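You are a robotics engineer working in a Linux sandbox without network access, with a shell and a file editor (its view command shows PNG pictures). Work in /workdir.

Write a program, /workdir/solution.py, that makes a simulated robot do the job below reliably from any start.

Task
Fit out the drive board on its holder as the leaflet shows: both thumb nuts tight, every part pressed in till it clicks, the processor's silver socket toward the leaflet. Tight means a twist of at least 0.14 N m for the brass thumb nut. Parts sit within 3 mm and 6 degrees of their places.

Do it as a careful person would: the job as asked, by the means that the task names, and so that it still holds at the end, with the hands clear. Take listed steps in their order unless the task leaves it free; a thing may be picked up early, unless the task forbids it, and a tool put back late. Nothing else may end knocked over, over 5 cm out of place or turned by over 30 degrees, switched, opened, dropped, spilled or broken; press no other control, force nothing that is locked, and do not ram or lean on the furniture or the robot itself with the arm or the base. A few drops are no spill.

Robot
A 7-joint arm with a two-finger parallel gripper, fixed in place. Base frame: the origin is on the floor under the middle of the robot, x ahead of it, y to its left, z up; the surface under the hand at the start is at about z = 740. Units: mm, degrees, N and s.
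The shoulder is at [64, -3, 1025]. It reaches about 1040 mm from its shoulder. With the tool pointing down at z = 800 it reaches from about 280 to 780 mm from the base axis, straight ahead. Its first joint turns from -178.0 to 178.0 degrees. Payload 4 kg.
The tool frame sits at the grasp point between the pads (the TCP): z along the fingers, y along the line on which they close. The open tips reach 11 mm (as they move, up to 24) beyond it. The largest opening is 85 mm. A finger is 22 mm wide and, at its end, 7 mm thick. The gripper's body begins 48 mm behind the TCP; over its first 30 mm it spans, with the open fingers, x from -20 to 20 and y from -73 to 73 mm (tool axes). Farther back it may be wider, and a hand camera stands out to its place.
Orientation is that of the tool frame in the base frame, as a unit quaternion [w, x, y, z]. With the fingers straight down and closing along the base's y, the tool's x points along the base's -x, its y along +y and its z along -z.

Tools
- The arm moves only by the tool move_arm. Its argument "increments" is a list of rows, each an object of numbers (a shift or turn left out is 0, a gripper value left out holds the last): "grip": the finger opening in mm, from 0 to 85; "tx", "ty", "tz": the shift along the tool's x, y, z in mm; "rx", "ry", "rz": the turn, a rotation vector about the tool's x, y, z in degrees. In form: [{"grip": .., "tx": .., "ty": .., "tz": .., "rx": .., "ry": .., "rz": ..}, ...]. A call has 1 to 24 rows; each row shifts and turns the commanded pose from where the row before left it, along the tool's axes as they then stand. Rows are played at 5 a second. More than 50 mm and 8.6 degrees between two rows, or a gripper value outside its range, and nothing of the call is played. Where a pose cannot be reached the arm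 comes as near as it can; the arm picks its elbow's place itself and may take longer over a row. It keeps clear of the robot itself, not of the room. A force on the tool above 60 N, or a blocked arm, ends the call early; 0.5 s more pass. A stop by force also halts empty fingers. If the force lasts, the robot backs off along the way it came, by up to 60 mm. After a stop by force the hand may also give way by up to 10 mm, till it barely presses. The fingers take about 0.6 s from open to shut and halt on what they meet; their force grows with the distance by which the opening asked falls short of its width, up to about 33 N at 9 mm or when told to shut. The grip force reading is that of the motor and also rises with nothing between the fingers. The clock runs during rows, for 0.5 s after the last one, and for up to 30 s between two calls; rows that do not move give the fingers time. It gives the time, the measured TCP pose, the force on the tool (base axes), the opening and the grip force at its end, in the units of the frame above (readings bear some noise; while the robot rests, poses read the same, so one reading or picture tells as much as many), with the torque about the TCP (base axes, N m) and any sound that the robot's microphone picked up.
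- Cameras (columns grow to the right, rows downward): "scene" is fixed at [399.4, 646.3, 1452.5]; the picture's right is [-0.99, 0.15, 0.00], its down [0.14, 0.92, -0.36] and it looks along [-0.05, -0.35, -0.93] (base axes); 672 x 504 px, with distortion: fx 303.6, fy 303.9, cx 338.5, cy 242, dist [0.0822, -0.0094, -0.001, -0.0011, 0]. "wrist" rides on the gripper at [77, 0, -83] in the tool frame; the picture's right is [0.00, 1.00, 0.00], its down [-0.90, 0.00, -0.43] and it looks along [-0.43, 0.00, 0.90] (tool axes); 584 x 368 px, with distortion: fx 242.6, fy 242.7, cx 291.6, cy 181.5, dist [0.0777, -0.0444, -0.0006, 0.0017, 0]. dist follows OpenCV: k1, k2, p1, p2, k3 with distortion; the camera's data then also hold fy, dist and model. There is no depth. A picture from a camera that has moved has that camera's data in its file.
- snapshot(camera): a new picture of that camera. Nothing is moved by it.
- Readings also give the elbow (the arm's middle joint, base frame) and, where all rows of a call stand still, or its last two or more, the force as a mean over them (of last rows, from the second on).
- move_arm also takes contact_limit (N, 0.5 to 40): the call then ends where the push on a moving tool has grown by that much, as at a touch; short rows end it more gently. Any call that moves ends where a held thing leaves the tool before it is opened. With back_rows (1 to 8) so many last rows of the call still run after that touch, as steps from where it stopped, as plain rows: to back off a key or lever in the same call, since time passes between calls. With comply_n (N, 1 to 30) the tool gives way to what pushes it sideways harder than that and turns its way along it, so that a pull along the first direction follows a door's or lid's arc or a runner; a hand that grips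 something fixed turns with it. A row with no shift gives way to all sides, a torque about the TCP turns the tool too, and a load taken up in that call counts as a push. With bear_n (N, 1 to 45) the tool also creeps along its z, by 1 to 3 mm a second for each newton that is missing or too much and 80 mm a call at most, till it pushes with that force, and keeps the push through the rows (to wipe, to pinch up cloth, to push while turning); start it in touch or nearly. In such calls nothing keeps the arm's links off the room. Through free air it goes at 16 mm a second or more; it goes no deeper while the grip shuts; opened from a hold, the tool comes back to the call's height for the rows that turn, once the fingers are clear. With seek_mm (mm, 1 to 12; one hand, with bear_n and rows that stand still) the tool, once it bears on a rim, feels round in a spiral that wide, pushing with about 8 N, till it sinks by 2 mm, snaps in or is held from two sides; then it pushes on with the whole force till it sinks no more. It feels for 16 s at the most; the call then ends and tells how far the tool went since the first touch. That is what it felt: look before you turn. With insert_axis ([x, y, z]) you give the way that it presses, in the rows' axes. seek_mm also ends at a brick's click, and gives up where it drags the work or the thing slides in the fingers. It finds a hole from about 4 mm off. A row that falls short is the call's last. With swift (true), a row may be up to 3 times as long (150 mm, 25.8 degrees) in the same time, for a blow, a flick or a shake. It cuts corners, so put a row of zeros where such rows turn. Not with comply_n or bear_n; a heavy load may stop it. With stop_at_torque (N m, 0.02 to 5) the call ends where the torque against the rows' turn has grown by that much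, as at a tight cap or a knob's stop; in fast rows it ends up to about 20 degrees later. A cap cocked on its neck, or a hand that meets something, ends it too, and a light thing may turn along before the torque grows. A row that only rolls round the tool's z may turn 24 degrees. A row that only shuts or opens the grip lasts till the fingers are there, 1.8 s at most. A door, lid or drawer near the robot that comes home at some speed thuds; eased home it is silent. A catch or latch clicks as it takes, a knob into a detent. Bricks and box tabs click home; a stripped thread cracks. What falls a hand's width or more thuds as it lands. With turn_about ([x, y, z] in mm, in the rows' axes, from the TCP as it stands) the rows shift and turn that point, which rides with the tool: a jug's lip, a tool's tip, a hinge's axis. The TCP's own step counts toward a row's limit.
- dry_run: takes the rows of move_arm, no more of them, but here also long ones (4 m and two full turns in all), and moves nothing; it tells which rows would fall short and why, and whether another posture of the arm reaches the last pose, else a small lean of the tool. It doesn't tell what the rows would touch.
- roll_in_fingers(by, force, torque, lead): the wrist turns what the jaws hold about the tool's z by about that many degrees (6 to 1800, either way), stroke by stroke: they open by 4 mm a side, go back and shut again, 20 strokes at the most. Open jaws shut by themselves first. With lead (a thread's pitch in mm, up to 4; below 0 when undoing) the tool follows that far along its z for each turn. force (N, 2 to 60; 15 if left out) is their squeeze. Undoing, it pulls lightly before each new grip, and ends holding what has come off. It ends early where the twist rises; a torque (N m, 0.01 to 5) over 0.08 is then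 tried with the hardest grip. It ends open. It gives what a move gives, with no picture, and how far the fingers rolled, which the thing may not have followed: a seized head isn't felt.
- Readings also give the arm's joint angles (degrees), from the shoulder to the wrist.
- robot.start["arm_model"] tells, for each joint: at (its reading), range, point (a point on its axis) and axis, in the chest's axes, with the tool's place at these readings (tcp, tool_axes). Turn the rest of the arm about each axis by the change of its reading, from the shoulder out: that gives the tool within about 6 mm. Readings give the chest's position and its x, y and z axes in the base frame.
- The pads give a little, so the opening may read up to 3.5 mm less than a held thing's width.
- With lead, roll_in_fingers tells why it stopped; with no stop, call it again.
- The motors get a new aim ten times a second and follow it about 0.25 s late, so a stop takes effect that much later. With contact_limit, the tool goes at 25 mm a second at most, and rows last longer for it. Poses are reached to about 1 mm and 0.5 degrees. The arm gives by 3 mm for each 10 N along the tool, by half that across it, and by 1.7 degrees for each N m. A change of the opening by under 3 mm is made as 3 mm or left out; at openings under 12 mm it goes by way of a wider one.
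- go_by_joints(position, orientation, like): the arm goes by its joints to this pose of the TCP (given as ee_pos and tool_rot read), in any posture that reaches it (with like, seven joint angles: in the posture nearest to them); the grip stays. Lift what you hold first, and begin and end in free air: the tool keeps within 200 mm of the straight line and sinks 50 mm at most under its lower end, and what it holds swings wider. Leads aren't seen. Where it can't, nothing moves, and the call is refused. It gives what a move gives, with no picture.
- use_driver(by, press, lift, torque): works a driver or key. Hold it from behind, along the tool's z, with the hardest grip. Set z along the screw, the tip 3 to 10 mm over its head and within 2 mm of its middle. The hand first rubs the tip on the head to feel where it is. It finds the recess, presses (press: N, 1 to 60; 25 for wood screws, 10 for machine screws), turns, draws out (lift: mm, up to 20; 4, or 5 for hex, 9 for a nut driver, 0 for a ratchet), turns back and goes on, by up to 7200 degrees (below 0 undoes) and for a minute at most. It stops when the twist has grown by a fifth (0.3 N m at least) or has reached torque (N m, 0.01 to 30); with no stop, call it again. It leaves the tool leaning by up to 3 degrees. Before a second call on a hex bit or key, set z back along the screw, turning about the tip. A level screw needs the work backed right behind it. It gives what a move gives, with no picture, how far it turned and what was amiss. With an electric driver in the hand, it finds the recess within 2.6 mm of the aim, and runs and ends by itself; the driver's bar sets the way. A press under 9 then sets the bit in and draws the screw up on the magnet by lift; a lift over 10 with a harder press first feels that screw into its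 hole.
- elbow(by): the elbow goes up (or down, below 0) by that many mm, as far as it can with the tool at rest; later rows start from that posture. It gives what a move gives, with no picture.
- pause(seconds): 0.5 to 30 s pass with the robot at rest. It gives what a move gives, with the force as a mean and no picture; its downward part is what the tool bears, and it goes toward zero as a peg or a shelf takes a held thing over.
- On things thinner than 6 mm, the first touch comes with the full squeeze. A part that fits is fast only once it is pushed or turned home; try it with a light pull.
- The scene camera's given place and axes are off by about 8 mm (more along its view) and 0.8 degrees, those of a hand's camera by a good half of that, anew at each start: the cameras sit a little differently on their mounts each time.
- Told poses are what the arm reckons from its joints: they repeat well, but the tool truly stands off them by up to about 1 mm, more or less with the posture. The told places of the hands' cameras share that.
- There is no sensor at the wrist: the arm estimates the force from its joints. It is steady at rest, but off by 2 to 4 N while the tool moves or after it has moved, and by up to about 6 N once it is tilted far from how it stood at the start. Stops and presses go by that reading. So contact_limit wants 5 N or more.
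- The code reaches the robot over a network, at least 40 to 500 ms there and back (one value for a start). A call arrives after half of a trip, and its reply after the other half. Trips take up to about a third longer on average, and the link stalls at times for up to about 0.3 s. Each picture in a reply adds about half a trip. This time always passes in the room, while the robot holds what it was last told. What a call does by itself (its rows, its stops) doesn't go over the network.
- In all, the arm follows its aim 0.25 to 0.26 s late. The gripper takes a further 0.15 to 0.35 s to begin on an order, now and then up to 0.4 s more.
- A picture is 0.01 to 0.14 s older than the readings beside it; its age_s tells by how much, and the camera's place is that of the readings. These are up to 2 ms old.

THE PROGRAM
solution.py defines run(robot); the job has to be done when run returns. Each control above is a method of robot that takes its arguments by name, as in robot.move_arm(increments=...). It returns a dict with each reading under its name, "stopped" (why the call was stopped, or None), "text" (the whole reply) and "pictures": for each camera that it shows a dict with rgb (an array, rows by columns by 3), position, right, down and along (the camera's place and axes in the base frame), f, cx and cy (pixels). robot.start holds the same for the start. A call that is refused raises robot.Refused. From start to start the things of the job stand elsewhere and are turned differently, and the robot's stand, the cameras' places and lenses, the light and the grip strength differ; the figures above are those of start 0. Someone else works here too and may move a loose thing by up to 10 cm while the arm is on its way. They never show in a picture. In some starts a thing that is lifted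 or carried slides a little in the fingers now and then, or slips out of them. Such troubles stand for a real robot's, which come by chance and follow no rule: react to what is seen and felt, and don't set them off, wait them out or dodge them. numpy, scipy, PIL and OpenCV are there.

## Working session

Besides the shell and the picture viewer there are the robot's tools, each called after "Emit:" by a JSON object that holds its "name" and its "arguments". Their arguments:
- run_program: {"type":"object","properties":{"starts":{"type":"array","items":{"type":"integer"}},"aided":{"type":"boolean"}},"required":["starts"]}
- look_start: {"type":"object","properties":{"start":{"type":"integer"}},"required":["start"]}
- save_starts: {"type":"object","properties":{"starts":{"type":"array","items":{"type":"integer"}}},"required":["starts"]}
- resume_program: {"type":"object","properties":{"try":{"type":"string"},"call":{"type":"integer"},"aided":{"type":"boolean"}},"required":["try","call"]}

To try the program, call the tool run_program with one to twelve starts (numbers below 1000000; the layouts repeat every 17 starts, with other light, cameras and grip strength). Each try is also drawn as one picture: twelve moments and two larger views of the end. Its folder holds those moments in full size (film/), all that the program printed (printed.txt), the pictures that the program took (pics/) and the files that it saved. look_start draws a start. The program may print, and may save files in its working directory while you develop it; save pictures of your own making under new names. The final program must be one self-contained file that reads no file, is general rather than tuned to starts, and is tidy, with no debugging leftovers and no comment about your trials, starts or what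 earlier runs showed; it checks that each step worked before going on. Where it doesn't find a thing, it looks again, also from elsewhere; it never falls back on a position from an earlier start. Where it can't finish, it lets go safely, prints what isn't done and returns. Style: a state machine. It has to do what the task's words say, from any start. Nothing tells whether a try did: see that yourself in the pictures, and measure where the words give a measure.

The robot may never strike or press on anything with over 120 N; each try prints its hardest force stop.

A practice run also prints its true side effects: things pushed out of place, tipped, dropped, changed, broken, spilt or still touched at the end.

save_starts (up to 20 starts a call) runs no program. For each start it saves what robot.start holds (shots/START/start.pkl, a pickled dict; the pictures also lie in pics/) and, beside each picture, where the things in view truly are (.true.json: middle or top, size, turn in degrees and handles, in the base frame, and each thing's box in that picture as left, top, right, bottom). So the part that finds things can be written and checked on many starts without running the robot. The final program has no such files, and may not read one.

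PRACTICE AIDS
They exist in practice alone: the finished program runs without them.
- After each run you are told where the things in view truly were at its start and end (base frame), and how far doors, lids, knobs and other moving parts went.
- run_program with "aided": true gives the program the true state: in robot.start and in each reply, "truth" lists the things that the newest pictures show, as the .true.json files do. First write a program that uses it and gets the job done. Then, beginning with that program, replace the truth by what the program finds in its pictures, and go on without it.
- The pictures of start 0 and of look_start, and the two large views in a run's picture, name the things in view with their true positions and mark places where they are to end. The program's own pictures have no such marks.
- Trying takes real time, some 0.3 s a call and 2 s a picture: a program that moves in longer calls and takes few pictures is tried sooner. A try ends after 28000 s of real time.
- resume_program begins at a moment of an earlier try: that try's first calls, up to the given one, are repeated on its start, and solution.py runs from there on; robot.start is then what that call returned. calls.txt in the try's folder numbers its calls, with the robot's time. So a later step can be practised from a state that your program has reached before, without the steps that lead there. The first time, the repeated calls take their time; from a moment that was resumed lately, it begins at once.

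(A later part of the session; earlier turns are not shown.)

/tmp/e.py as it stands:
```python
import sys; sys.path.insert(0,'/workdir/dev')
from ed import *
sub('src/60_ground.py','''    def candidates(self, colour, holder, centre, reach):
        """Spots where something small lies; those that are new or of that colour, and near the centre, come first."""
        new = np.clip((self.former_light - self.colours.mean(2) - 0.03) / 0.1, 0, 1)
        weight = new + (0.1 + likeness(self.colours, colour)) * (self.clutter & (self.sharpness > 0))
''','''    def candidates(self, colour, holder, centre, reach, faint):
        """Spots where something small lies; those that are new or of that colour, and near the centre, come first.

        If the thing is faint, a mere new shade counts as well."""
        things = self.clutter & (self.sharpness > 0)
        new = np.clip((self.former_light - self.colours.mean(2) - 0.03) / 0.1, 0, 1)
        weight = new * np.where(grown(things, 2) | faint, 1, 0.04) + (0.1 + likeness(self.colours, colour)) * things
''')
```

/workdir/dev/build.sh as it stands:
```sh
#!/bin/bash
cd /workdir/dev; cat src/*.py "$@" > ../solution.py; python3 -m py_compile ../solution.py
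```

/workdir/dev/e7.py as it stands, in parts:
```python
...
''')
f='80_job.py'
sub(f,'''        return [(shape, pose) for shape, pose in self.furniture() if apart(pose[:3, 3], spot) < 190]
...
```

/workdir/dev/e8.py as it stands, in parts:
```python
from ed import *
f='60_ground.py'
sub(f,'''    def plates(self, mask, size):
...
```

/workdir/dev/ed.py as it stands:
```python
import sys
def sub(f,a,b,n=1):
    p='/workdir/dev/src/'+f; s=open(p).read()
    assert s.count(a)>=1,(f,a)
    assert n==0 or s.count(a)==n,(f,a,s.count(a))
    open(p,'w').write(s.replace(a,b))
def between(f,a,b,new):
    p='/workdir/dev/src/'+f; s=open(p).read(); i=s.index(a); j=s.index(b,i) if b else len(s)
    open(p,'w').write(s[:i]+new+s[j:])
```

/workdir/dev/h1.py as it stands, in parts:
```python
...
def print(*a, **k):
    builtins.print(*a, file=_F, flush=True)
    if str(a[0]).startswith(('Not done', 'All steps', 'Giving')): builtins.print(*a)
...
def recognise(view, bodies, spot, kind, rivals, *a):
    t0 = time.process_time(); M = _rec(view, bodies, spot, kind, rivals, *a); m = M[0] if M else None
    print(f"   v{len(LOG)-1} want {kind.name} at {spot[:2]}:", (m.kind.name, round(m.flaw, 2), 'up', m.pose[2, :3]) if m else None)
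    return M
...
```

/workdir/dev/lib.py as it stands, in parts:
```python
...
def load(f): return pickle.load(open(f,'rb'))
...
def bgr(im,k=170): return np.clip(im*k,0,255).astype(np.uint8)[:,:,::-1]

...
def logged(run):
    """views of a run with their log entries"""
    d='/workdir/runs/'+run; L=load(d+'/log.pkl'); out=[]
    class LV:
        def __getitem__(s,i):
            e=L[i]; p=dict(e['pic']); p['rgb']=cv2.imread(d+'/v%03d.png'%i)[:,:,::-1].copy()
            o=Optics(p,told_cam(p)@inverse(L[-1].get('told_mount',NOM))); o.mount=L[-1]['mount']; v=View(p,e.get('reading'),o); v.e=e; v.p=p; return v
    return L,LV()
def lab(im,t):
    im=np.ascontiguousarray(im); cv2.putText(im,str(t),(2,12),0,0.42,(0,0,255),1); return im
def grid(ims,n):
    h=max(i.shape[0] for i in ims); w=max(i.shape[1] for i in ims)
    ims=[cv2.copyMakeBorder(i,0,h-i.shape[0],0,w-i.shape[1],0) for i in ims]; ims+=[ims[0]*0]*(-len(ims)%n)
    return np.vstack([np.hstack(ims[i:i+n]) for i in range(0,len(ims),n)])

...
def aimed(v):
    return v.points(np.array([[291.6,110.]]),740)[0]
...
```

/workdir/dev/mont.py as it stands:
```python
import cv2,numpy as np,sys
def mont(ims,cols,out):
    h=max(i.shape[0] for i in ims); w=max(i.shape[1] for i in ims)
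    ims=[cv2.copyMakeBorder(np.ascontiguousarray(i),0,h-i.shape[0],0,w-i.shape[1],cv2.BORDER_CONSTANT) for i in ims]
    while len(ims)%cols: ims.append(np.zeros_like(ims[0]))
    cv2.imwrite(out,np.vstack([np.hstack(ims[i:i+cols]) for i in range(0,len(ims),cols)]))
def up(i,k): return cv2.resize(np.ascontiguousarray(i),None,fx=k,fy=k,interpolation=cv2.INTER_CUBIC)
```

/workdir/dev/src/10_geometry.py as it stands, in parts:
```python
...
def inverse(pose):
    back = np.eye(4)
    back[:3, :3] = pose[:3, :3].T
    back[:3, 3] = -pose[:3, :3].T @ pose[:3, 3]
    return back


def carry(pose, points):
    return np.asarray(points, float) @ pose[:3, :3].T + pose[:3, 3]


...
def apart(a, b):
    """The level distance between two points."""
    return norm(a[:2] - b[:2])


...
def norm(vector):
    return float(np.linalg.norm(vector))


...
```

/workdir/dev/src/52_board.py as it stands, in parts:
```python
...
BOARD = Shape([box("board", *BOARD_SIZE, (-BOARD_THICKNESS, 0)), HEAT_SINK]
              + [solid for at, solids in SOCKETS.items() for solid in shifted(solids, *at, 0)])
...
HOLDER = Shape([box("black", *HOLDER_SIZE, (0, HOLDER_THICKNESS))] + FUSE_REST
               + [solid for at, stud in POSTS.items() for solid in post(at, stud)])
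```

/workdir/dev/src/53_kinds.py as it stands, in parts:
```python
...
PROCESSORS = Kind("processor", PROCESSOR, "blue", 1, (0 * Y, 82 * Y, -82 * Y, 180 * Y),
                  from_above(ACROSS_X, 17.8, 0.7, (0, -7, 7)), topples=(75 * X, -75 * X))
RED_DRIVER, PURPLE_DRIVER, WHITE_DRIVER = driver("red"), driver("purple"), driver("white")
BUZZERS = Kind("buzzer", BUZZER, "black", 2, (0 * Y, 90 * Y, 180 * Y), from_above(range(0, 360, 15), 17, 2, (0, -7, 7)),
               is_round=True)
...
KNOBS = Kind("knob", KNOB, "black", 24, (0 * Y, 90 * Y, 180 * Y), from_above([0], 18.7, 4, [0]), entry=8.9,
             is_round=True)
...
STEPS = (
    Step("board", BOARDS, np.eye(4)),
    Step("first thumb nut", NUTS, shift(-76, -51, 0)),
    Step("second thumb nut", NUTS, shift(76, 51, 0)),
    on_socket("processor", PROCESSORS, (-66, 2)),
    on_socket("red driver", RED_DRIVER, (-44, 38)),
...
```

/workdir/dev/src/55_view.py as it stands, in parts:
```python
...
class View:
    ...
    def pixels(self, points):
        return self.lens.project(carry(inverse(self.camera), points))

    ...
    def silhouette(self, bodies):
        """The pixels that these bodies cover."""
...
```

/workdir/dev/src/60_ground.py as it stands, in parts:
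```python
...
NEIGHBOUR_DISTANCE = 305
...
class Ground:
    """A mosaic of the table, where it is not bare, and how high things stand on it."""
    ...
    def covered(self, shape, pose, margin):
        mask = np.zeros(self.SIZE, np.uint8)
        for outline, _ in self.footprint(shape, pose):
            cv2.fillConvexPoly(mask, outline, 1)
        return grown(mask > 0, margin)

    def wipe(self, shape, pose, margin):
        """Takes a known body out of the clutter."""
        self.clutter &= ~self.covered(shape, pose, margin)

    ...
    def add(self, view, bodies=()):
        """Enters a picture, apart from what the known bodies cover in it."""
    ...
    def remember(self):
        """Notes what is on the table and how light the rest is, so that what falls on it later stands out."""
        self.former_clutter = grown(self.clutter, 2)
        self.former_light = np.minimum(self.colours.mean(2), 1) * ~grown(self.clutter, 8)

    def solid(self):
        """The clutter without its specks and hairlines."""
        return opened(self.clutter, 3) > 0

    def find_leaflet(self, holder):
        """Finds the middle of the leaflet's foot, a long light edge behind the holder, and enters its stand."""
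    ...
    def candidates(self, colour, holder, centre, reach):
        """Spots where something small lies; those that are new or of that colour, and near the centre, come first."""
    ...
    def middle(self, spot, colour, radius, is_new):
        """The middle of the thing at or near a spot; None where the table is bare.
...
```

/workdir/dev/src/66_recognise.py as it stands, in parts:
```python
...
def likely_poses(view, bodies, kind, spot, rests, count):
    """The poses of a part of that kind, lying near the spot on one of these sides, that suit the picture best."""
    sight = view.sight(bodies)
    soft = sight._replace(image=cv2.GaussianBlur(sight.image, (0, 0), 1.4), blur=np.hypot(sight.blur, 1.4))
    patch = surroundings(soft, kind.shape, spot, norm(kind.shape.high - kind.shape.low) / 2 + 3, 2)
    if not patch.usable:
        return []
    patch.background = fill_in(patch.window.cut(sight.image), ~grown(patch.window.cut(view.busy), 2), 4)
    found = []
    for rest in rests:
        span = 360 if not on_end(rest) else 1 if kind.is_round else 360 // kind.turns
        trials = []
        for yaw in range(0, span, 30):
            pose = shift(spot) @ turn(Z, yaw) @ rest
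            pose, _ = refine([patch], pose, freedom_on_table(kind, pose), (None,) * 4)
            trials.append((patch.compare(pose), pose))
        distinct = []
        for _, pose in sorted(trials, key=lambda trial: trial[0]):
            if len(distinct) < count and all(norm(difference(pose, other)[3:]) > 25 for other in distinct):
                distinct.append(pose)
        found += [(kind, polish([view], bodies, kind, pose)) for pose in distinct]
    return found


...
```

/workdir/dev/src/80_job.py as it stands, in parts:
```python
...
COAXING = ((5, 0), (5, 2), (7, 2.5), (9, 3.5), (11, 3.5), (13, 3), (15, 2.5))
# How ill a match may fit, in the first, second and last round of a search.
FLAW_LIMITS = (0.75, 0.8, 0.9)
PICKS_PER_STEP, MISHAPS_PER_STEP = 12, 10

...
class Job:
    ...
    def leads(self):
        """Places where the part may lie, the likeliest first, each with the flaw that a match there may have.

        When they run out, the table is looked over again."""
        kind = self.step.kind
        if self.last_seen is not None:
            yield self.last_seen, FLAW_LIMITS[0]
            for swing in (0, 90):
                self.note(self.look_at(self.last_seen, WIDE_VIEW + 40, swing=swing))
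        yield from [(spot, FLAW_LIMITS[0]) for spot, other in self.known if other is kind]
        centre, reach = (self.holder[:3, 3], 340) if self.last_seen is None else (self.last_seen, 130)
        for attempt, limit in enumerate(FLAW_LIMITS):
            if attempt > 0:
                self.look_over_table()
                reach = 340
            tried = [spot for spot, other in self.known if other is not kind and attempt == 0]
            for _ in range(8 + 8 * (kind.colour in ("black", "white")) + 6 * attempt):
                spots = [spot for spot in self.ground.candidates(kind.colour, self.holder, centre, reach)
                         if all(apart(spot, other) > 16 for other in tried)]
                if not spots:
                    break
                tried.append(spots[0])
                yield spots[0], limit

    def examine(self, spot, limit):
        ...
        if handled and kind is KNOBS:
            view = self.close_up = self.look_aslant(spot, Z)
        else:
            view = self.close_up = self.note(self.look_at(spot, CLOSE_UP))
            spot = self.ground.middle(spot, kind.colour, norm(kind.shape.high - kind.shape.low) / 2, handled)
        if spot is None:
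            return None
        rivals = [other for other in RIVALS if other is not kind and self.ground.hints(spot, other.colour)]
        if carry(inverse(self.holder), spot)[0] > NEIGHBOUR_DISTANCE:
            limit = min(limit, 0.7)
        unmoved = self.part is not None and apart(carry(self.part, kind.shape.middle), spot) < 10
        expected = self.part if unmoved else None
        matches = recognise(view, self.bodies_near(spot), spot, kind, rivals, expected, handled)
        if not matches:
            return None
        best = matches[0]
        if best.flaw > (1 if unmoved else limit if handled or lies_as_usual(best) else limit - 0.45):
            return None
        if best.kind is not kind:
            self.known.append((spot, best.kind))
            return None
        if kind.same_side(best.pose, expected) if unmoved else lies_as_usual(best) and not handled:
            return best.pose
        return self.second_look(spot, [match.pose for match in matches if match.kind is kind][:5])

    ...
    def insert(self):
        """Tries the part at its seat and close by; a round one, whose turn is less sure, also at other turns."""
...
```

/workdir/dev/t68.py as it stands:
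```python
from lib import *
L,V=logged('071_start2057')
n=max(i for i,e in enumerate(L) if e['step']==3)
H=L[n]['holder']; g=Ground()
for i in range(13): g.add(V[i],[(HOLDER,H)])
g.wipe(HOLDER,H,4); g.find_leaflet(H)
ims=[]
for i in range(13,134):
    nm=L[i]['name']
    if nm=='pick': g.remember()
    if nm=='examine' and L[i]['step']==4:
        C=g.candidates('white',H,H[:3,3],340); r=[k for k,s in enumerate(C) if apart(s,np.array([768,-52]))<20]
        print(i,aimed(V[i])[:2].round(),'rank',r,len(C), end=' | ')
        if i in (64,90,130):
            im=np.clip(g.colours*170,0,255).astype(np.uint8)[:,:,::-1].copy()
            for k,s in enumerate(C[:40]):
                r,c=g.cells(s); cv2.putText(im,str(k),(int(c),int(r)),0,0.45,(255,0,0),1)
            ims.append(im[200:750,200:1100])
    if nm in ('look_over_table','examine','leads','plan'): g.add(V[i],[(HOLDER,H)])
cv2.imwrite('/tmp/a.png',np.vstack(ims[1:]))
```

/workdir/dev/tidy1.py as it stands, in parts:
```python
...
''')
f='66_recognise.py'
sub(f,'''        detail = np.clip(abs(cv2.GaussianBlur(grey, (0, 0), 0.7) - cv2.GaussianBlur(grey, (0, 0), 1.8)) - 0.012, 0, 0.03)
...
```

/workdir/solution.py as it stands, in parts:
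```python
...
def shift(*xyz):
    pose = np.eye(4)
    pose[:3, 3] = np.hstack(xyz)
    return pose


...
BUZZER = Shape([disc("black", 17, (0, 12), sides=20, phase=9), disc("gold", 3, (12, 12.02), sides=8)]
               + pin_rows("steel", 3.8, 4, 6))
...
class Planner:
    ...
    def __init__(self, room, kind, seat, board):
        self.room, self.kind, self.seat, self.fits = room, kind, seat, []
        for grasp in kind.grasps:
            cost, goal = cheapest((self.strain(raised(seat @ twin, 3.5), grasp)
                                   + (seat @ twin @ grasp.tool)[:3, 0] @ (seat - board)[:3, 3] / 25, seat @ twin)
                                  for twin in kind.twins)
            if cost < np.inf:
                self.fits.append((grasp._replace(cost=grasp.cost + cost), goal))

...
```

```bash
cd /workdir/dev; sed -i "s#sub('src/#sub('#" /tmp/e.py; cat >> /tmp/e.py <<'E'
sub('80_job.py','''        centre, reach = (self.holder[:3, 3], 340) if self.last_seen is None else (self.last_seen, 130)
''','''        centre, reach = (self.holder[:3, 3], 340) if self.last_seen is None else (self.last_seen, 130)
        faint = self.last_seen is not None and kind is KNOBS
''')
sub('80_job.py','self.ground.candidates(kind.colour, self.holder, centre, reach)','self.ground.candidates(kind.colour, self.holder, centre, reach, faint)')
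E
python3 /tmp/e.py; sed -i "s/H\[:3,3\],340)/H[:3,3],340,False)/" t68.py; OMP_NUM_THREADS=1 python3 t68.py | tr '|' '\n' | awk 'NR%6==1' | tr '\n' '|'; echo; sed -n 56,74p ../runs/071_start2055/dbg.txt | cut -c1-140; sed -n 26,46p ../runs/071_start2062/dbg.txt | cut -c1-140;  sed -n 86,96p ../runs/071_start2062/dbg.txt | cut -c1-140
```

```text
49 [646. 254.] rank [8] 46 | 55 [471. 318.] rank [9] 49 | 61 [474.   2.] rank [9] 50 | 79 [644. 254.] rank [10] 43 | 85 [643.  77.] rank [4] 45 | 91 [513.  92.] rank [6] 45 | 97 [525.  17.] rank [6] 45 | 112 [725. 108.] rank [9] 38 | 118 [429. 284.] rank [10] 41 | 124 [571. 331.] rank [9] 39 | 130 [603.  92.] rank [10] 39 |
DROP red driver [655.  61.] 15
Interrupted: dropped on purpose
   opening 27.9 [656.35  59.54 974.44]
[437 v50] recover red driver
   v50 want red driver at [640.89  60.1 ]: ('red driver', np.float64(0.82), 'up', array([-0.97,  0.  , -0.22]))
   v53 want red driver at [640.92  60.5 ]: ('red driver', np.float64(0.81), 'up', array([-0.97,  0.  , -0.22]))
   v54 want red driver at [636.01 -52.42]: ('relay', np.float64(0.96), 'up', array([-1.,  0.,  0.]))
   v55 want red driver at [500.63  20.94]: ('fuse', np.float64(0.87), 'up', array([-1.,  0.,  0.]))
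   v56 want red driver at [633.48 191.76]: ('knob', np.float64(0.06), 'up', array([0., 0., 1.]))
   v57 want red driver at [592.95  31.65]: ('terminal block', np.float64(1.22), 'up', array([ 0., -1.,  0.]))
   v59 want red driver at [579.19 -63.69]: ('white driver', np.float64(1.15), 'up', array([-0.97,  0.  , -0.22]))
   v79 want red driver at [709.8  150.97]: ('terminal block', np.float64(0.09), 'up', array([ 0., -1.,  0.]))
   v80 want red driver at [461.08 380.59]: ('thumb nut', np.float64(0.3), 'up', array([0., 0., 1.]))
   v83 want red driver at [665.56 269.  ]: ('white driver', np.float64(0.33), 'up', array([-0.97,  0.  , -0.22]))
   v84 want red driver at [634.14 190.78]: ('knob', np.float64(0.09), 'up', array([0., 0., 1.]))
   v86 want red driver at [448.59 348.64]: ('processor', np.float64(0.92), 'up', array([0., 0., 1.]))
   v103 want red driver at [461.19 380.68]: ('thumb nut', np.float64(0.24), 'up', array([0., 0., 1.]))
   v105 want red driver at [664.73 268.81]: ('white driver', np.float64(0.35), 'up', array([-0.97,  0.  , -0.22]))
Giving up: the red driver is not to be seen
DROP processor [692. -84.] 8
Interrupted: dropped on purpose
   opening 24.8 [690.98 -84.04 974.26]
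[349 v31] recover processor
   v31 want processor at [697.25 -82.13]: ('processor', np.float64(0.79), 'up', array([0., 0., 1.]))
   v34 want processor at [697.08 -81.38]: ('processor', np.float64(0.76), 'up', array([0., 0., 1.]))
   v37 want processor at [ 656.04 -115.96]: ('processor', np.float64(1.22), 'up', array([0., 0., 1.]))
   v38 want processor at [744.67 -35.04]: ('fuse', np.float64(0.27), 'up', array([-1.,  0.,  0.]))
   v41 want processor at [645.5    8.91]: ('purple driver', np.float64(0.28), 'up', array([-0.97,  0.  , -0.22]))
   v64 want processor at [595.64  66.79]: ('terminal block', np.float64(0.09), 'up', array([ 0., -1.,  0.]))
   v65 want processor at [520.83  63.51]: ('buzzer', np.float64(0.08), 'up', array([0., 0., 1.]))
   v66 want processor at [525.66  65.53]: ('buzzer', np.float64(0.07), 'up', array([0., 0., 1.]))
   v77 want processor at [719.73  27.76]: ('terminal block', np.float64(0.13), 'up', array([ 0., -1.,  0.]))
   v78 want processor at [682.55  72.92]: ('knob', np.float64(0.12), 'up', array([0., 0., 1.]))
   v79 want processor at [683.29  72.71]: ('knob', np.float64(0.1), 'up', array([0., 0., 1.]))
   v80 want processor at [594.96  64.98]: ('terminal block', np.float64(0.1), 'up', array([ 0., -1.,  0.]))
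   v86 want processor at [595.47  65.06]: ('terminal block', np.float64(0.09), 'up', array([ 0., -1.,  0.]))
   v87 want processor at [520.09  63.75]: ('buzzer', np.float64(0.08), 'up', array([0., 0., 1.]))
   v91 want processor at [525.06  65.76]: ('buzzer', np.float64(0.08), 'up', array([0., 0., 1.]))
   v94 want processor at [549.34 113.69]: ('thumb nut', np.float64(0.19), 'up', array([0., 0., 1.]))
Giving up: the processor is not to be seen
DROP buzzer [712. -81.] 6
Interrupted: dropped on purpose
   opening 23.2 [707.51 -75.27 968.66]
[1013 v122] recover buzzer
   v122 want buzzer at [672.67 -87.46]: ('processor', np.float64(1.02), 'up', array([0., 0., 1.]))
   v125 want buzzer at [717.94 -83.25]: ('buzzer', np.float64(0.82), 'up', array([-1.,  0.,  0.]))
   v129 want buzzer at [719.4   27.53]: ('terminal block', np.float64(0.12), 'up', array([ 0., -1.,  0.]))
   v131 want buzzer at [744.3  -35.78]: ('fuse', np.float64(0.15), 'up', array([-1.,  0.,  0.]))
   v132 want buzzer at [743.28 -35.35]: ('fuse', np.float64(0.16), 'up', array([-1.,  0.,  0.]))
   v134 want buzzer at [ 662.43 -110.54]: ('white driver', np.float64(1.2), 'up', array([-0.97,  0.  , -0.22]))
   v135 want buzzer at [636.29 -88.5 ]: ('terminal block', np.float64(1.1), 'up', array([ 0., -1.,  0.]))
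```

```bash
cd /workdir/dev; cat > /tmp/e.py <<'E'
import sys; sys.path.insert(0,'/workdir/dev')
from ed import *
sub('60_ground.py','''    def solid(self):
''','''    def was_bare(self, shape, pose):
        """Whether most of a body's place was free when the table was last noted."""
        return self.former_clutter[self.covered(shape, pose, 1)].mean() < 0.45

    def solid(self):
''')
sub('80_job.py','''        if carry(inverse(self.holder), spot)[0] > NEIGHBOUR_DISTANCE:
            limit = min(limit, 0.7)
        unmoved''','''        unmoved''')
sub('80_job.py','''        best = matches[0]
        if best.flaw >''','''        best = matches[0]
        if handled and self.ground.was_bare(best.kind.shape, best.pose):
            limit = max(limit, NEWCOMER_LIMIT)
        elif carry(inverse(self.holder), spot)[0] > NEIGHBOUR_DISTANCE:
            limit = min(limit, NEIGHBOUR_LIMIT)
        if best.flaw >''')
sub('80_job.py','''# How ill a match may fit, in the first, second and last round of a search.
FLAW_LIMITS = (0.75, 0.8, 0.9)
''','''# How ill a match may fit: in each round of a search, where nothing lay before, and at the next workplace.
FLAW_LIMITS, NEWCOMER_LIMIT, NEIGHBOUR_LIMIT = (0.75, 0.8, 0.9), 0.86, 0.7
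''')
E
python3 /tmp/e.py; sed -n 30,50p ../runs/071_start2064/dbg.txt | cut -c1-140 | head -9; sed -n 160,186p ../runs/071_start2064/dbg.txt | cut -c1-160
cat > t69.py <<'E'
from lib import *
ims=[]
for run,n,kind in (('071_start2055',50,RED_DRIVER),('071_start2062',31,PROCESSORS),('071_start2062',125,BUZZERS),('071_start2064',int(sys.argv[1]),PROCESSORS)):
    L,V=logged(run); H=L[n]['holder']; g=Ground()
    for i in range(13): g.add(V[i],[(HOLDER,H)])
    g.wipe(HOLDER,H,4); g.find_leaflet(H)
    for i in range(13,n+1):
        nm=L[i]['name']
        if nm=='pick': g.remember()
        if nm in ('look_over_table','examine','leads','plan'): g.add(V[i],[(HOLDER,H)])
    v=V[n]; sp=g.middle(aimed(v),kind.colour,norm(kind.shape.high-kind.shape.low)/2,True)
    M=recognise(v,[],sp,kind,[],None,True); m=M[0]
    print(run,n,sp,round(float(m.flaw),2),g.former_clutter[g.covered(kind.shape,m.pose,1)].mean())
    im=bgr(v.image).copy(); cs,_=cv2.findContours(v.silhouette([(kind.shape,m.pose)]).astype(np.uint8),0,1); im0=im.copy(); cv2.drawContours(im,cs,-1,(0,0,255),1)
    c,r=v.pixels(sp).astype(int); r=max(r,55); ims+= [up(im0[r-55:r+55,c-55:c+55],2),up(im[r-55:r+55,c-55:c+55],2)]
cv2.imwrite('/tmp/a.png',grid(ims,4))
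E
n=$(sed -n 30,50p ../runs/071_start2064/dbg.txt | grep -m1 -o "v[0-9]* want" | tr -dc 0-9); OMP_NUM_THREADS=1 python3 t69.py $n
```

```text
DROP processor [ 661. -237.] 20
Interrupted: dropped on purpose
   opening 25.1 [ 661.56 -236.58  986.4 ]
[365 v43] recover processor
   v43 want processor at [ 684.1 -257.6]: ('processor', np.float64(1.14), 'up', array([0., 0., 1.]))
   v46 want processor at [ 562.42 -189.81]: ('buzzer', np.float64(0.05), 'up', array([0., 0., 1.]))
   v47 want processor at [ 638.71 -256.87]: ('processor', np.float64(1.34), 'up', array([0., 0., 1.]))
   v48 want processor at [ 638.7  -259.33]: ('processor', np.float64(1.25), 'up', array([0., 0., 1.]))
   v49 want processor at [ 686.96 -269.67]: ('processor', np.float64(1.21), 'up', array([0., 0., 1.]))
DROP knob [ 639. -214.] -1
Interrupted: dropped on purpose
   opening 26.1 [ 638.5  -214.21  962.6 ]
[1336 v167] recover knob
   v167 want knob at [ 644.32 -175.33]: ('knob', np.float64(1.5), 'up', array([-1.,  0.,  0.]))
   v170 want knob at [ 641. -214.]: ('knob', np.float64(0.76), 'up', array([0., 0., 1.]))
   v171 want knob at [ 625. -265.]: ('processor', np.float64(1.18), 'up', array([0., 0., 1.]))
   v172 want knob at [ 591. -280.]: ('terminal block', np.float64(1.01), 'up', array([ 0., -1.,  0.]))
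   v173 want knob at [ 539. -253.]: ('white driver', np.float64(1.15), 'up', array([-0.97,  0.  , -0.22]))
   v174 want knob at [774. -84.]: ('knob', np.float64(1.05), 'up', array([-0.,  0., -1.]))
   v175 want knob at [ 716. -264.]: ('knob', np.float64(1.7), 'up', array([0., 0., 1.]))
   v176 want knob at [ 660. -280.]: ('processor', np.float64(1.47), 'up', array([0., 0., 1.]))
   v177 want knob at [ 575. -353.]: ('white driver', np.float64(0.94), 'up', array([-0.97,  0.  , -0.22]))
   v178 want knob at [ 484. -256.]: ('thumb nut', np.float64(1.39), 'up', array([0., 0., 1.]))
   v179 want knob at [ 717. -298.]: ('processor', np.float64(1.78), 'up', array([0., 0., 1.]))
   v180 want knob at [ 503. -344.]: ('white driver', np.float64(1.28), 'up', array([-0.97,  0.  , -0.22]))
   v181 want knob at [ 642. -356.]: ('relay', np.float64(1.19), 'up', array([-1.,  0.,  0.]))
   v182 want knob at [ 719. -401.]: ('white driver', np.float64(1.25), 'up', array([-0.97,  0.  , -0.22]))
   v183 want knob at [ 795. -347.]: ('white driver', np.float64(1.24), 'up', array([-0.97,  0.  , -0.22]))
   v184 want knob at [651. 217.]: ('white driver', np.float64(1.29), 'up', array([-0.97,  0.  , -0.22]))
   v185 want knob at [416.  88.]: ('purple driver', np.float64(0.35), 'up', array([-0.97,  0.  , -0.22]))
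   v198 want knob at [774.  33.]: ('knob', np.float64(0.9), 'up', array([-1.,  0.,  0.]))
   v199 want knob at [775. -25.]: ('knob', np.float64(0.75), 'up', array([-1.,  0.,  0.]))
   second [0.79, 0.82] [-1.  0.  0.] err [144.3  185.52   1.23] yaw 127.0 tilt 0
   no move
[1499 v201] gauge_surroundings knob
Giving up: there is no way to take the knob
071_start2055 50 [640.89  60.1  740.  ] 0.82 0.07956600361663653
071_start2062 31 [700.04 -83.37 740.  ] 0.81 0.2855691056910569
071_start2062 125 [717.93 -83.25 740.  ] 0.62 0.15217391304347827
071_start2064 43 [ 686.07 -258.32  740.  ] 1.1 1.0
```

View /tmp/a.png

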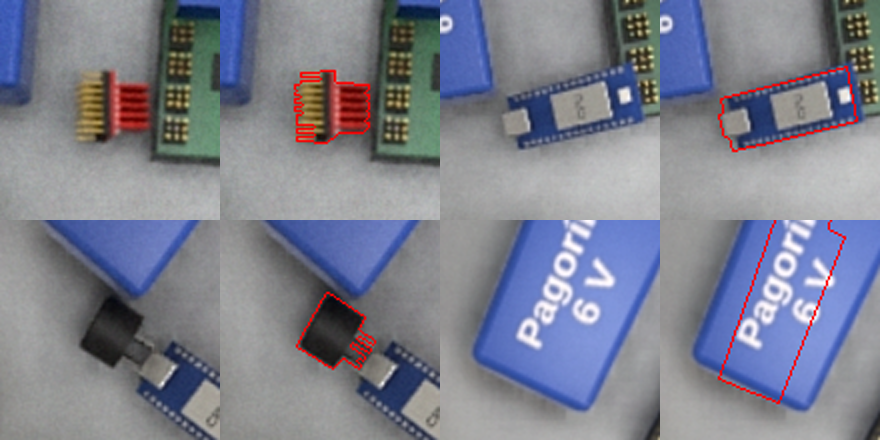

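```bash
cd /workdir/dev; cat > t70.py <<'E'
import glob,re,pickle,os,numpy as np
KEY={'thumb nut':'nut','fuse':'yellow fuse','red driver':'red motor','purple driver':'purple motor','white driver':'white motor','terminal block':'terminal','relay':'orange relay'}
out=[]
for d in sorted(glob.glob('/workdir/runs/0[5-7]*_start*')):
    if not os.path.exists(d+'/dbg.txt') or not os.path.exists(d+'/log.pkl'): continue
    rows=[]
    for l in open(d+'/dbg.txt'):
        m=re.match(r"\s+v(\d+) want (.+?) at \[\s*(\S+)\s+(\S+?)\s*\]: \('(.+?)', (?:np.float\d+\()?([\d.]+)",l)
        if m and m[2]==m[5] and 0.7<float(m[6])<=0.92: rows.append(m)
    if not rows: continue
    L=pickle.load(open(d+'/log.pkl','rb'))
    for m in rows:
        T=[t for t in L[int(m[1])]['truth'] or [] if KEY.get(m[2],m[2]) in t['name']]
        if L[int(m[1])]['truth'] is None: continue
        p=np.array([float(m[3]),float(m[4])]); dist=min([np.linalg.norm(np.array(t['centre'][:2])-p) for t in T]+[999])
        H=L[int(m[1])]['holder']; q=(np.linalg.inv(H)@np.r_[p,740,1])[:2]
        out.append((dist<20,m[2],float(m[6]),os.path.basename(d),int(m[1]),q.round().tolist()))
for o in sorted(out):
    if not o[0]: print(o)
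print('true',[(o[1][:4],o[2]) for o in sorted(out) if o[0]])
E
python3 t70.py | cut -c1-900
```

```text
(np.False_, 'knob', 0.75, '071_start2064', 199, [120.0, 204.0])
(np.False_, 'knob', 0.77, '071_start2062', 277, [68.0, 202.0])
(np.False_, 'knob', 0.78, '071_start2062', 244, [242.0, 193.0])
(np.False_, 'knob', 0.78, '071_start2062', 270, [66.0, 200.0])
(np.False_, 'knob', 0.78, '071_start2062', 280, [68.0, 202.0])
(np.False_, 'knob', 0.78, '071_start2062', 283, [68.0, 203.0])
(np.False_, 'knob', 0.9, '071_start2064', 198, [62.0, 203.0])
true [('buzz', 0.81), ('buzz', 0.82), ('knob', 0.76), ('proc', 0.71), ('proc', 0.76), ('proc', 0.79), ('proc', 0.86), ('red ', 0.74), ('red ', 0.78), ('red ', 0.81), ('red ', 0.82), ('rela', 0.79), ('rela', 0.85), ('rela', 0.9), ('thum', 0.88), ('thum', 0.92), ('whit', 0.72), ('whit', 0.73), ('whit', 0.76), ('whit', 0.77)]
```

```bash
cd /workdir/dev; sed -n 171,260p ../runs/071_start2062/dbg.txt | cut -c1-130 | grep -v "want knob.*('[a-jl-z]" | head -50; cat > t69.py <<'E'
from lib import *
ims=[]
for run,ns in (('071_start2062',(244,270,277)),('071_start2064',(198,199,170))):
    L,V=logged(run)
    for n in ns:
        v=V[n]; ims.append(lab(up(bgr(v.image)[40:200,200:390],1.5) if 0 else cv2.resize(bgr(v.image)[30:200,190:400],None,fx=1.5,fy=1.5),n))
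cv2.imwrite('/tmp/a.png',grid(ims,3))
E
OMP_NUM_THREADS=1 python3 t69.py
```

```text
DROP knob [706. -80.] 10
Interrupted: dropped on purpose
   opening 26.0 [706.6  -80.87 971.61]
[1759 v239] recover knob
   v244 want knob at [812.   2.]: ('knob', np.float64(0.78), 'up', array([-1.,  0.,  0.]))
   v249 want knob at [ 515. -111.]: ('knob', np.float64(2.04), 'up', array([-1.,  0.,  0.]))
   POSTURE 1865.1 [ 470.63 -230.29  794.03] [-84.1  54.9 -45.3 117.7 -23.2  10.2 103. ] [-54.  44.   0. 119. -81.  40. 152.]
   v254 want knob at [ 541. -242.]: ('knob', np.float64(2.11), 'up', array([-1.,  0.,  0.]))
   v270 want knob at [819. 178.]: ('knob', np.float64(0.78), 'up', array([-1.,  0.,  0.]))
   second [1.05, 1.15] [-1.  0.  0.] err [110.11 249.84  -0.77] yaw -53.0 tilt 90
[1992] plan knob: put c28 w16.0 lean -20>-20 from [821.51 168.87] to [765.52  94.22]
   v273 refit (array([ 0.  , -1.63, -0.18, -2.63, -0.  ,  0.  ]), 'err [111.35 249.55  -0.77] yaw -53.0 tilt 90') flaw 0.47
Interrupted: the fingers did not close on the knob
   opening 0.0 [810.09 176.67 767.76]
[2004 v274] recover knob
   v274 want knob at [822.11 176.84]: ('knob', np.float64(0.7), 'up', array([-1.,  0.,  0.]))
[2024] plan knob: put c30 w16.0 lean 20>20 from [822.44 184.36] to [763.73 107.06]
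   v276 refit (array([ 0.  ,  0.29,  0.19, -0.33,  0.  ,  0.  ]), 'err [110.22 249.18  -0.77] yaw -53.0 tilt 90') flaw 0.43
Interrupted: the fingers did not close on the knob
   opening 0.0 [808.78 177.   767.04]
[2044 v277] recover knob
   v277 want knob at [821.9  176.39]: ('knob', np.float64(0.77), 'up', array([-1.,  0.,  0.]))
[2062] plan knob: put c42 w16.0 lean -20>-20 from [822.33 184.23] to [763.74 107.06]
   v279 refit (array([ 0.  ,  0.98, -0.07, -2.43,  0.  ,  0.  ]), 'err [111.1  249.25  -0.77] yaw -53.0 tilt 90') flaw 0.45
Interrupted: the fingers did not close on the knob
   opening 0.0 [810.27 176.22 767.49]
[2078 v280] recover knob
   v280 want knob at [821.78 176.26]: ('knob', np.float64(0.78), 'up', array([-1.,  0.,  0.]))
[2098] plan knob: put c45 w16.0 lean 20>20 from [822.65 184.02] to [763.74 107.06]
   v282 refit (array([ 0.  ,  0.86, -0.06, -0.22,  0.  ,  0.  ]), 'err [111.01 249.04  -0.77] yaw -53.0 tilt 90') flaw 0.41
Interrupted: the fingers did not close on the knob
   opening 0.0 [809.76 177.31 767.36]
[2119 v283] recover knob
   v283 want knob at [822.11 176.04]: ('knob', np.float64(0.78), 'up', array([-1.,  0.,  0.]))
[2138] plan knob: put c57 w16.0 lean -20>-20 from [822.54 183.36] to [763.73 107.07]
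   v285 refit (array([ 0.  ,  0.95,  0.32, -2.78, -0.  ,  0.  ]), 'err [111.32 247.99  -0.77] yaw -53.0 tilt 90') flaw 0.39
Interrupted: the fingers did not close on the knob
Fitted: knob
elbows 99 [21.2  16.    0.22] [59.2  45.3   1.21]
[2152 v286] finish 
All steps are done.
end t 2159.0 cpu 305
```

View /tmp/a.png

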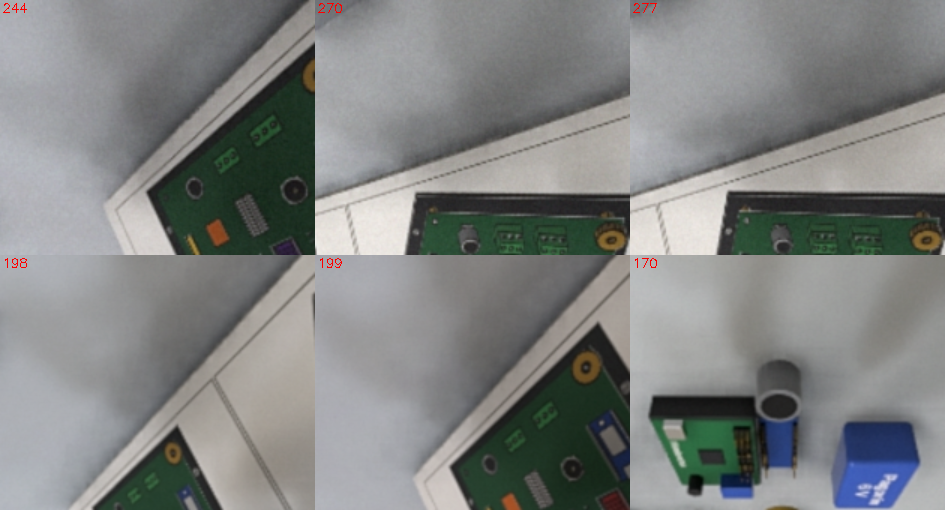

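```bash
cd /workdir/dev; grep -h "^   second" ../runs/0[5-7]*/dbg.txt | python3 -c "
import sys,re
T=[];F=[]
for l in sys.stdin:
    m=re.match(r'\s+second \[([\d.]+).*err \[(.*?)\]',l)
    if m:
        e=[float(x) for x in m[2].split()]; (T if abs(e[0])+abs(e[1])<15 else F).append(float(m[1]))
print(len(T),sorted(T)[-15:]); print(sorted(F))"
```

```text
100 [0.58, 0.58, 0.59, 0.62, 0.64, 0.64, 0.64, 0.64, 0.65, 0.66, 0.68, 0.69, 0.74, 0.75, 0.82]
[0.79, 1.05]
```

```bash
cd /workdir/dev; cat > /tmp/e.py <<'E'
import sys; sys.path.insert(0,'/workdir/dev')
from ed import *
sub('60_ground.py','''        """Whether most of a body's place was free when the table was last noted."""
        return self.former_clutter[self.covered(shape, pose, 1)].mean() < 0.45
''','''        """Whether a body lies clear of the leaflet, on a place that was mostly free when the table was last noted."""
        at_leaflet = self.stand[self.covered(shape, pose, 10)].any()
        return not at_leaflet and self.former_clutter[self.covered(shape, pose, 1)].mean() < 0.45
''')
sub('66_recognise.py','''        trials = []
''','''        fits = []
''')
sub('66_recognise.py','trials.append(','fits.append(')
sub('66_recognise.py','sorted(trials, key=lambda trial: trial[0])','sorted(fits, key=lambda fit: fit[0])')
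E
python3 /tmp/e.py; ./build.sh; awk 'length>120' ../solution.py; python3 -m pyflakes ../solution.py 2>&1 | head; diff <(cat final_v2.py) ../solution.py
```

```text
python3.13: No module named pyflakes
999c999
<         self.former_light = np.zeros(self.SIZE, np.float32)
---
>         self.former_light, self.former_clutter = np.zeros(self.SIZE, np.float32), np.zeros(self.SIZE, bool)
1063c1063,1064
<         """Notes how light the bare table is, so that what falls on it later stands out."""
---
>         """Notes what is on the table and how light the rest is, so that what falls on it later stands out."""
>         self.former_clutter = grown(self.clutter, 2)
1065a1067,1071
>     def was_bare(self, shape, pose):
>         """Whether a body lies clear of the leaflet, on a place that was mostly free when the table was last noted."""
>         at_leaflet = self.stand[self.covered(shape, pose, 10)].any()
>         return not at_leaflet and self.former_clutter[self.covered(shape, pose, 1)].mean() < 0.45
> 
1092,1093c1098,1102
<     def candidates(self, colour, holder, centre, reach):
<         """Spots where something small lies; those that are new or of that colour, and near the centre, come first."""
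---
>     def candidates(self, colour, holder, centre, reach, faint):
>         """Spots where something small lies; those that are new or of that colour, and near the centre, come first.
> 
>         If the thing is faint, a mere new shade counts as well."""
>         things = self.clutter & (self.sharpness > 0)
1095c1104
<         weight = new + (0.1 + likeness(self.colours, colour)) * (self.clutter & (self.sharpness > 0))
---
>         weight = new * np.where(grown(things, 2) | faint, 1, 0.04) + (0.1 + likeness(self.colours, colour)) * things
1110,1111c1119,1122
<     def middle(self, spot, colour, radius):
<         """The middle of the thing at or near a spot; None where the table is bare. A white one may show in pieces."""
---
>     def middle(self, spot, colour, radius, is_new):
>         """The middle of the thing at or near a spot; None where the table is bare.
> 
>         A white thing may show in pieces, and a new one may touch something that was there before."""
1121c1132,1133
<         weights = 1 + 0.5 * likeness(self.colours[near], colour)[tuple(cells.T)]
---
>         weights = (1 + 0.5 * likeness(self.colours[near], colour)) * (1 - 0.85 * is_new * self.former_clutter[near])
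>         weights = weights[tuple(cells.T)]
1389c1401
<         trials = []
---
>         fits = []
1393c1405
<             trials.append((patch.compare(pose), pose))
---
>             fits.append((patch.compare(pose), pose))
1395c1407
<         for _, pose in sorted(trials, key=lambda trial: trial[0]):
---
>         for _, pose in sorted(fits, key=lambda fit: fit[0]):
1636,1638c1648,1652
<         """Bare places of that radius within easy reach, those most on the way from start to end first."""
<         bare = cv2.distanceTransform((self.maps[TIGHT][::4, ::4] <= TABLE).astype(np.uint8), cv2.DIST_L2, 3) * 4
<         spots = [(self.ground.spot(4 * row, 4 * column), bare[row, column])
---
>         """Bare places of that radius within easy reach; first those on the way and well away from tall things."""
>         bare, aloof = [4 * cv2.distanceTransform(np.uint8(self.maps[TIGHT][::4, ::4] < TABLE + height), cv2.DIST_L2, 3)
>                        for height in (1, BULK_HEIGHT)]
>         merit = 4 * np.minimum(bare - size, 27) + 1.5 * np.minimum(aloof, 140)
>         spots = [(self.ground.spot(4 * row, 4 * column), merit[row, column])
1640c1654
<         spots = [(apart(spot, start) + apart(spot, end) / 2 - 4 * min(free - size, 27), spot) for spot, free in spots
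---
>         spots = [(apart(spot, start) + apart(spot, end) / 2 - merit, spot) for spot, merit in spots
1840,1841c1854,1855
< # How ill a match may fit, in the first, second and last round of a search.
< FLAW_LIMITS = (0.75, 0.8, 0.9)
---
> # How ill a match may fit: in each round of a search, where nothing lay before, and at the next workplace.
> FLAW_LIMITS, NEWCOMER_LIMIT, NEIGHBOUR_LIMIT = (0.75, 0.8, 0.9), 0.86, 0.7
2078a2093
>         faint = self.last_seen is not None and kind is KNOBS
2085c2100
<                 spots = [spot for spot in self.ground.candidates(kind.colour, self.holder, centre, reach)
---
>                 spots = [spot for spot in self.ground.candidates(kind.colour, self.holder, centre, reach, faint)
2103c2118
<             spot = self.ground.middle(spot, kind.colour, norm(kind.shape.high - kind.shape.low) / 2)
---
>             spot = self.ground.middle(spot, kind.colour, norm(kind.shape.high - kind.shape.low) / 2, handled)
2107,2108d2121
<         if carry(inverse(self.holder), spot)[0] > NEIGHBOUR_DISTANCE:
<             limit = min(limit, 0.7)
2114a2128,2131
>         if handled and self.ground.was_bare(best.kind.shape, best.pose):
>             limit = max(limit, NEWCOMER_LIMIT)
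>         elif carry(inverse(self.holder), spot)[0] > NEIGHBOUR_DISTANCE:
>             limit = min(limit, NEIGHBOUR_LIMIT)
```

```bash
cd /workdir/dev; cat > t71.py <<'E'
from lib import *
KEY={'thumb nut':'nut','fuse':'yellow fuse','red driver':'red motor','purple driver':'purple motor','white driver':'white motor','terminal block':'terminal','relay':'orange relay'}
import re
part=int(sys.argv[1]); t0=time.time()
runs=[]
for d in sorted(glob.glob('/workdir/runs/0[5-7]*_start*'),reverse=True):
    if not os.path.exists(d+'/log.pkl') or not os.path.exists(d+'/v000.png'): continue
    txt=open(d+'/dbg.txt').read()
    if re.search(r'recover white driver',txt): runs.append(os.path.basename(d))
print(len(runs))
for run in runs[part::2]:
    if time.time()-t0>400: break
    L,V=logged(run); txt=open(f'/workdir/runs/{run}/dbg.txt').read()
    if L[-1]['truth'] is None or L[-1]['holder'] is None or L[0]['name']!='look_over_table': continue
    rec={int(m[1]):m[2] for m in re.finditer(r'v(\d+)\] recover (.*)',txt)}
    H=L[-1]['holder']; g=Ground()
    for i in range(13): g.add(V[i],[(HOLDER,H)])
    g.wipe(HOLDER,H,4); g.find_leaflet(H); name=None
    last=max([i for i in rec if rec[i]=='white driver'])+8
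    for i in range(13,min(last,len(L))):
        e=L[i]; nm=e['name']; name=rec.get(i,name)
        b=[(HOLDER,H)]+([(BOARD,e['board'])] if e['board'] is not None else [])
        if e['board'] is not None: g.wipe(BOARD,e['board'],6)
        if nm=='pick' and e['part'] is not None:
            g.wipe(PROCESSORS.shape if 0 else WHITE_DRIVER.shape,e['part'],8); g.remember()
        if nm in ('look_over_table','examine','leads','plan','find_board'): g.add(V[i],b)
        if nm=='leads' and L[i-1]['name']=='leads' and name:
            kind=[s.kind for s in STEPS if s.name==name][0]
            T=[t for t in e['truth'] or [] if KEY.get(kind.name,kind.name) in t['name']]
            if not T: continue
            c=aimed(V[i]); p=min((np.array(t['centre']) for t in T),key=lambda p:apart(p,c))
            R=[[k for k,s in enumerate(g.candidates(kind.colour,H,c,130,f)) if apart(s,p)<20][:1] for f in (True,False)]
            print(run,i,name,p.round(),R,flush=True)
E
(OMP_NUM_THREADS=1 python3 t71.py 0 > o1.txt 2>&1 &  OMP_NUM_THREADS=1 python3 t71.py 1 > o2.txt 2>&1; wait); cat o1.txt o2.txt | grep -v "\[\[0\], \[0\]\]" | tail -50; cat o1.txt o2.txt | grep -c "\[\[0\], \[0\]\]";  cat o1.txt o2.txt | grep -c white
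```

```text
15
071_start2064 26 first thumb nut [ 655. -245.  747.] [[1], [1]]
071_start2064 45 processor [ 639. -257.  747.] [[1], [0]]
071_start2055 39 processor [664.  78. 749.] [[5], [4]]
071_start2055 121 white driver [725.  78. 750.] [[2], [2]]
067_start2050 83 purple driver [350. 226. 747.] [[2], [0]]
066_start2018 92 white driver [622. 365. 751.] [[2], [1]]
058_start180 106 processor [622. 211. 769.] [[], []]
15
11
2
```

```bash
cd /workdir/dev; cp ../solution.py final_v3.py; grep -c "development hooks" ../solution.py; cat > /tmp/q.py <<'E'
import sys; sys.path.insert(0,'/workdir/dev')
from lib import *
g=Ground(); g.remember(); print(g.was_bare(BUZZER,shift(500,0,740))); g.clutter[:]=False; g.remember(); print(g.was_bare(BUZZER,shift(500,0,740)), g.was_bare(BUZZER,shift(5000,0,740)))
E
python3 /tmp/q.py
```

```text
0
False
True True
```

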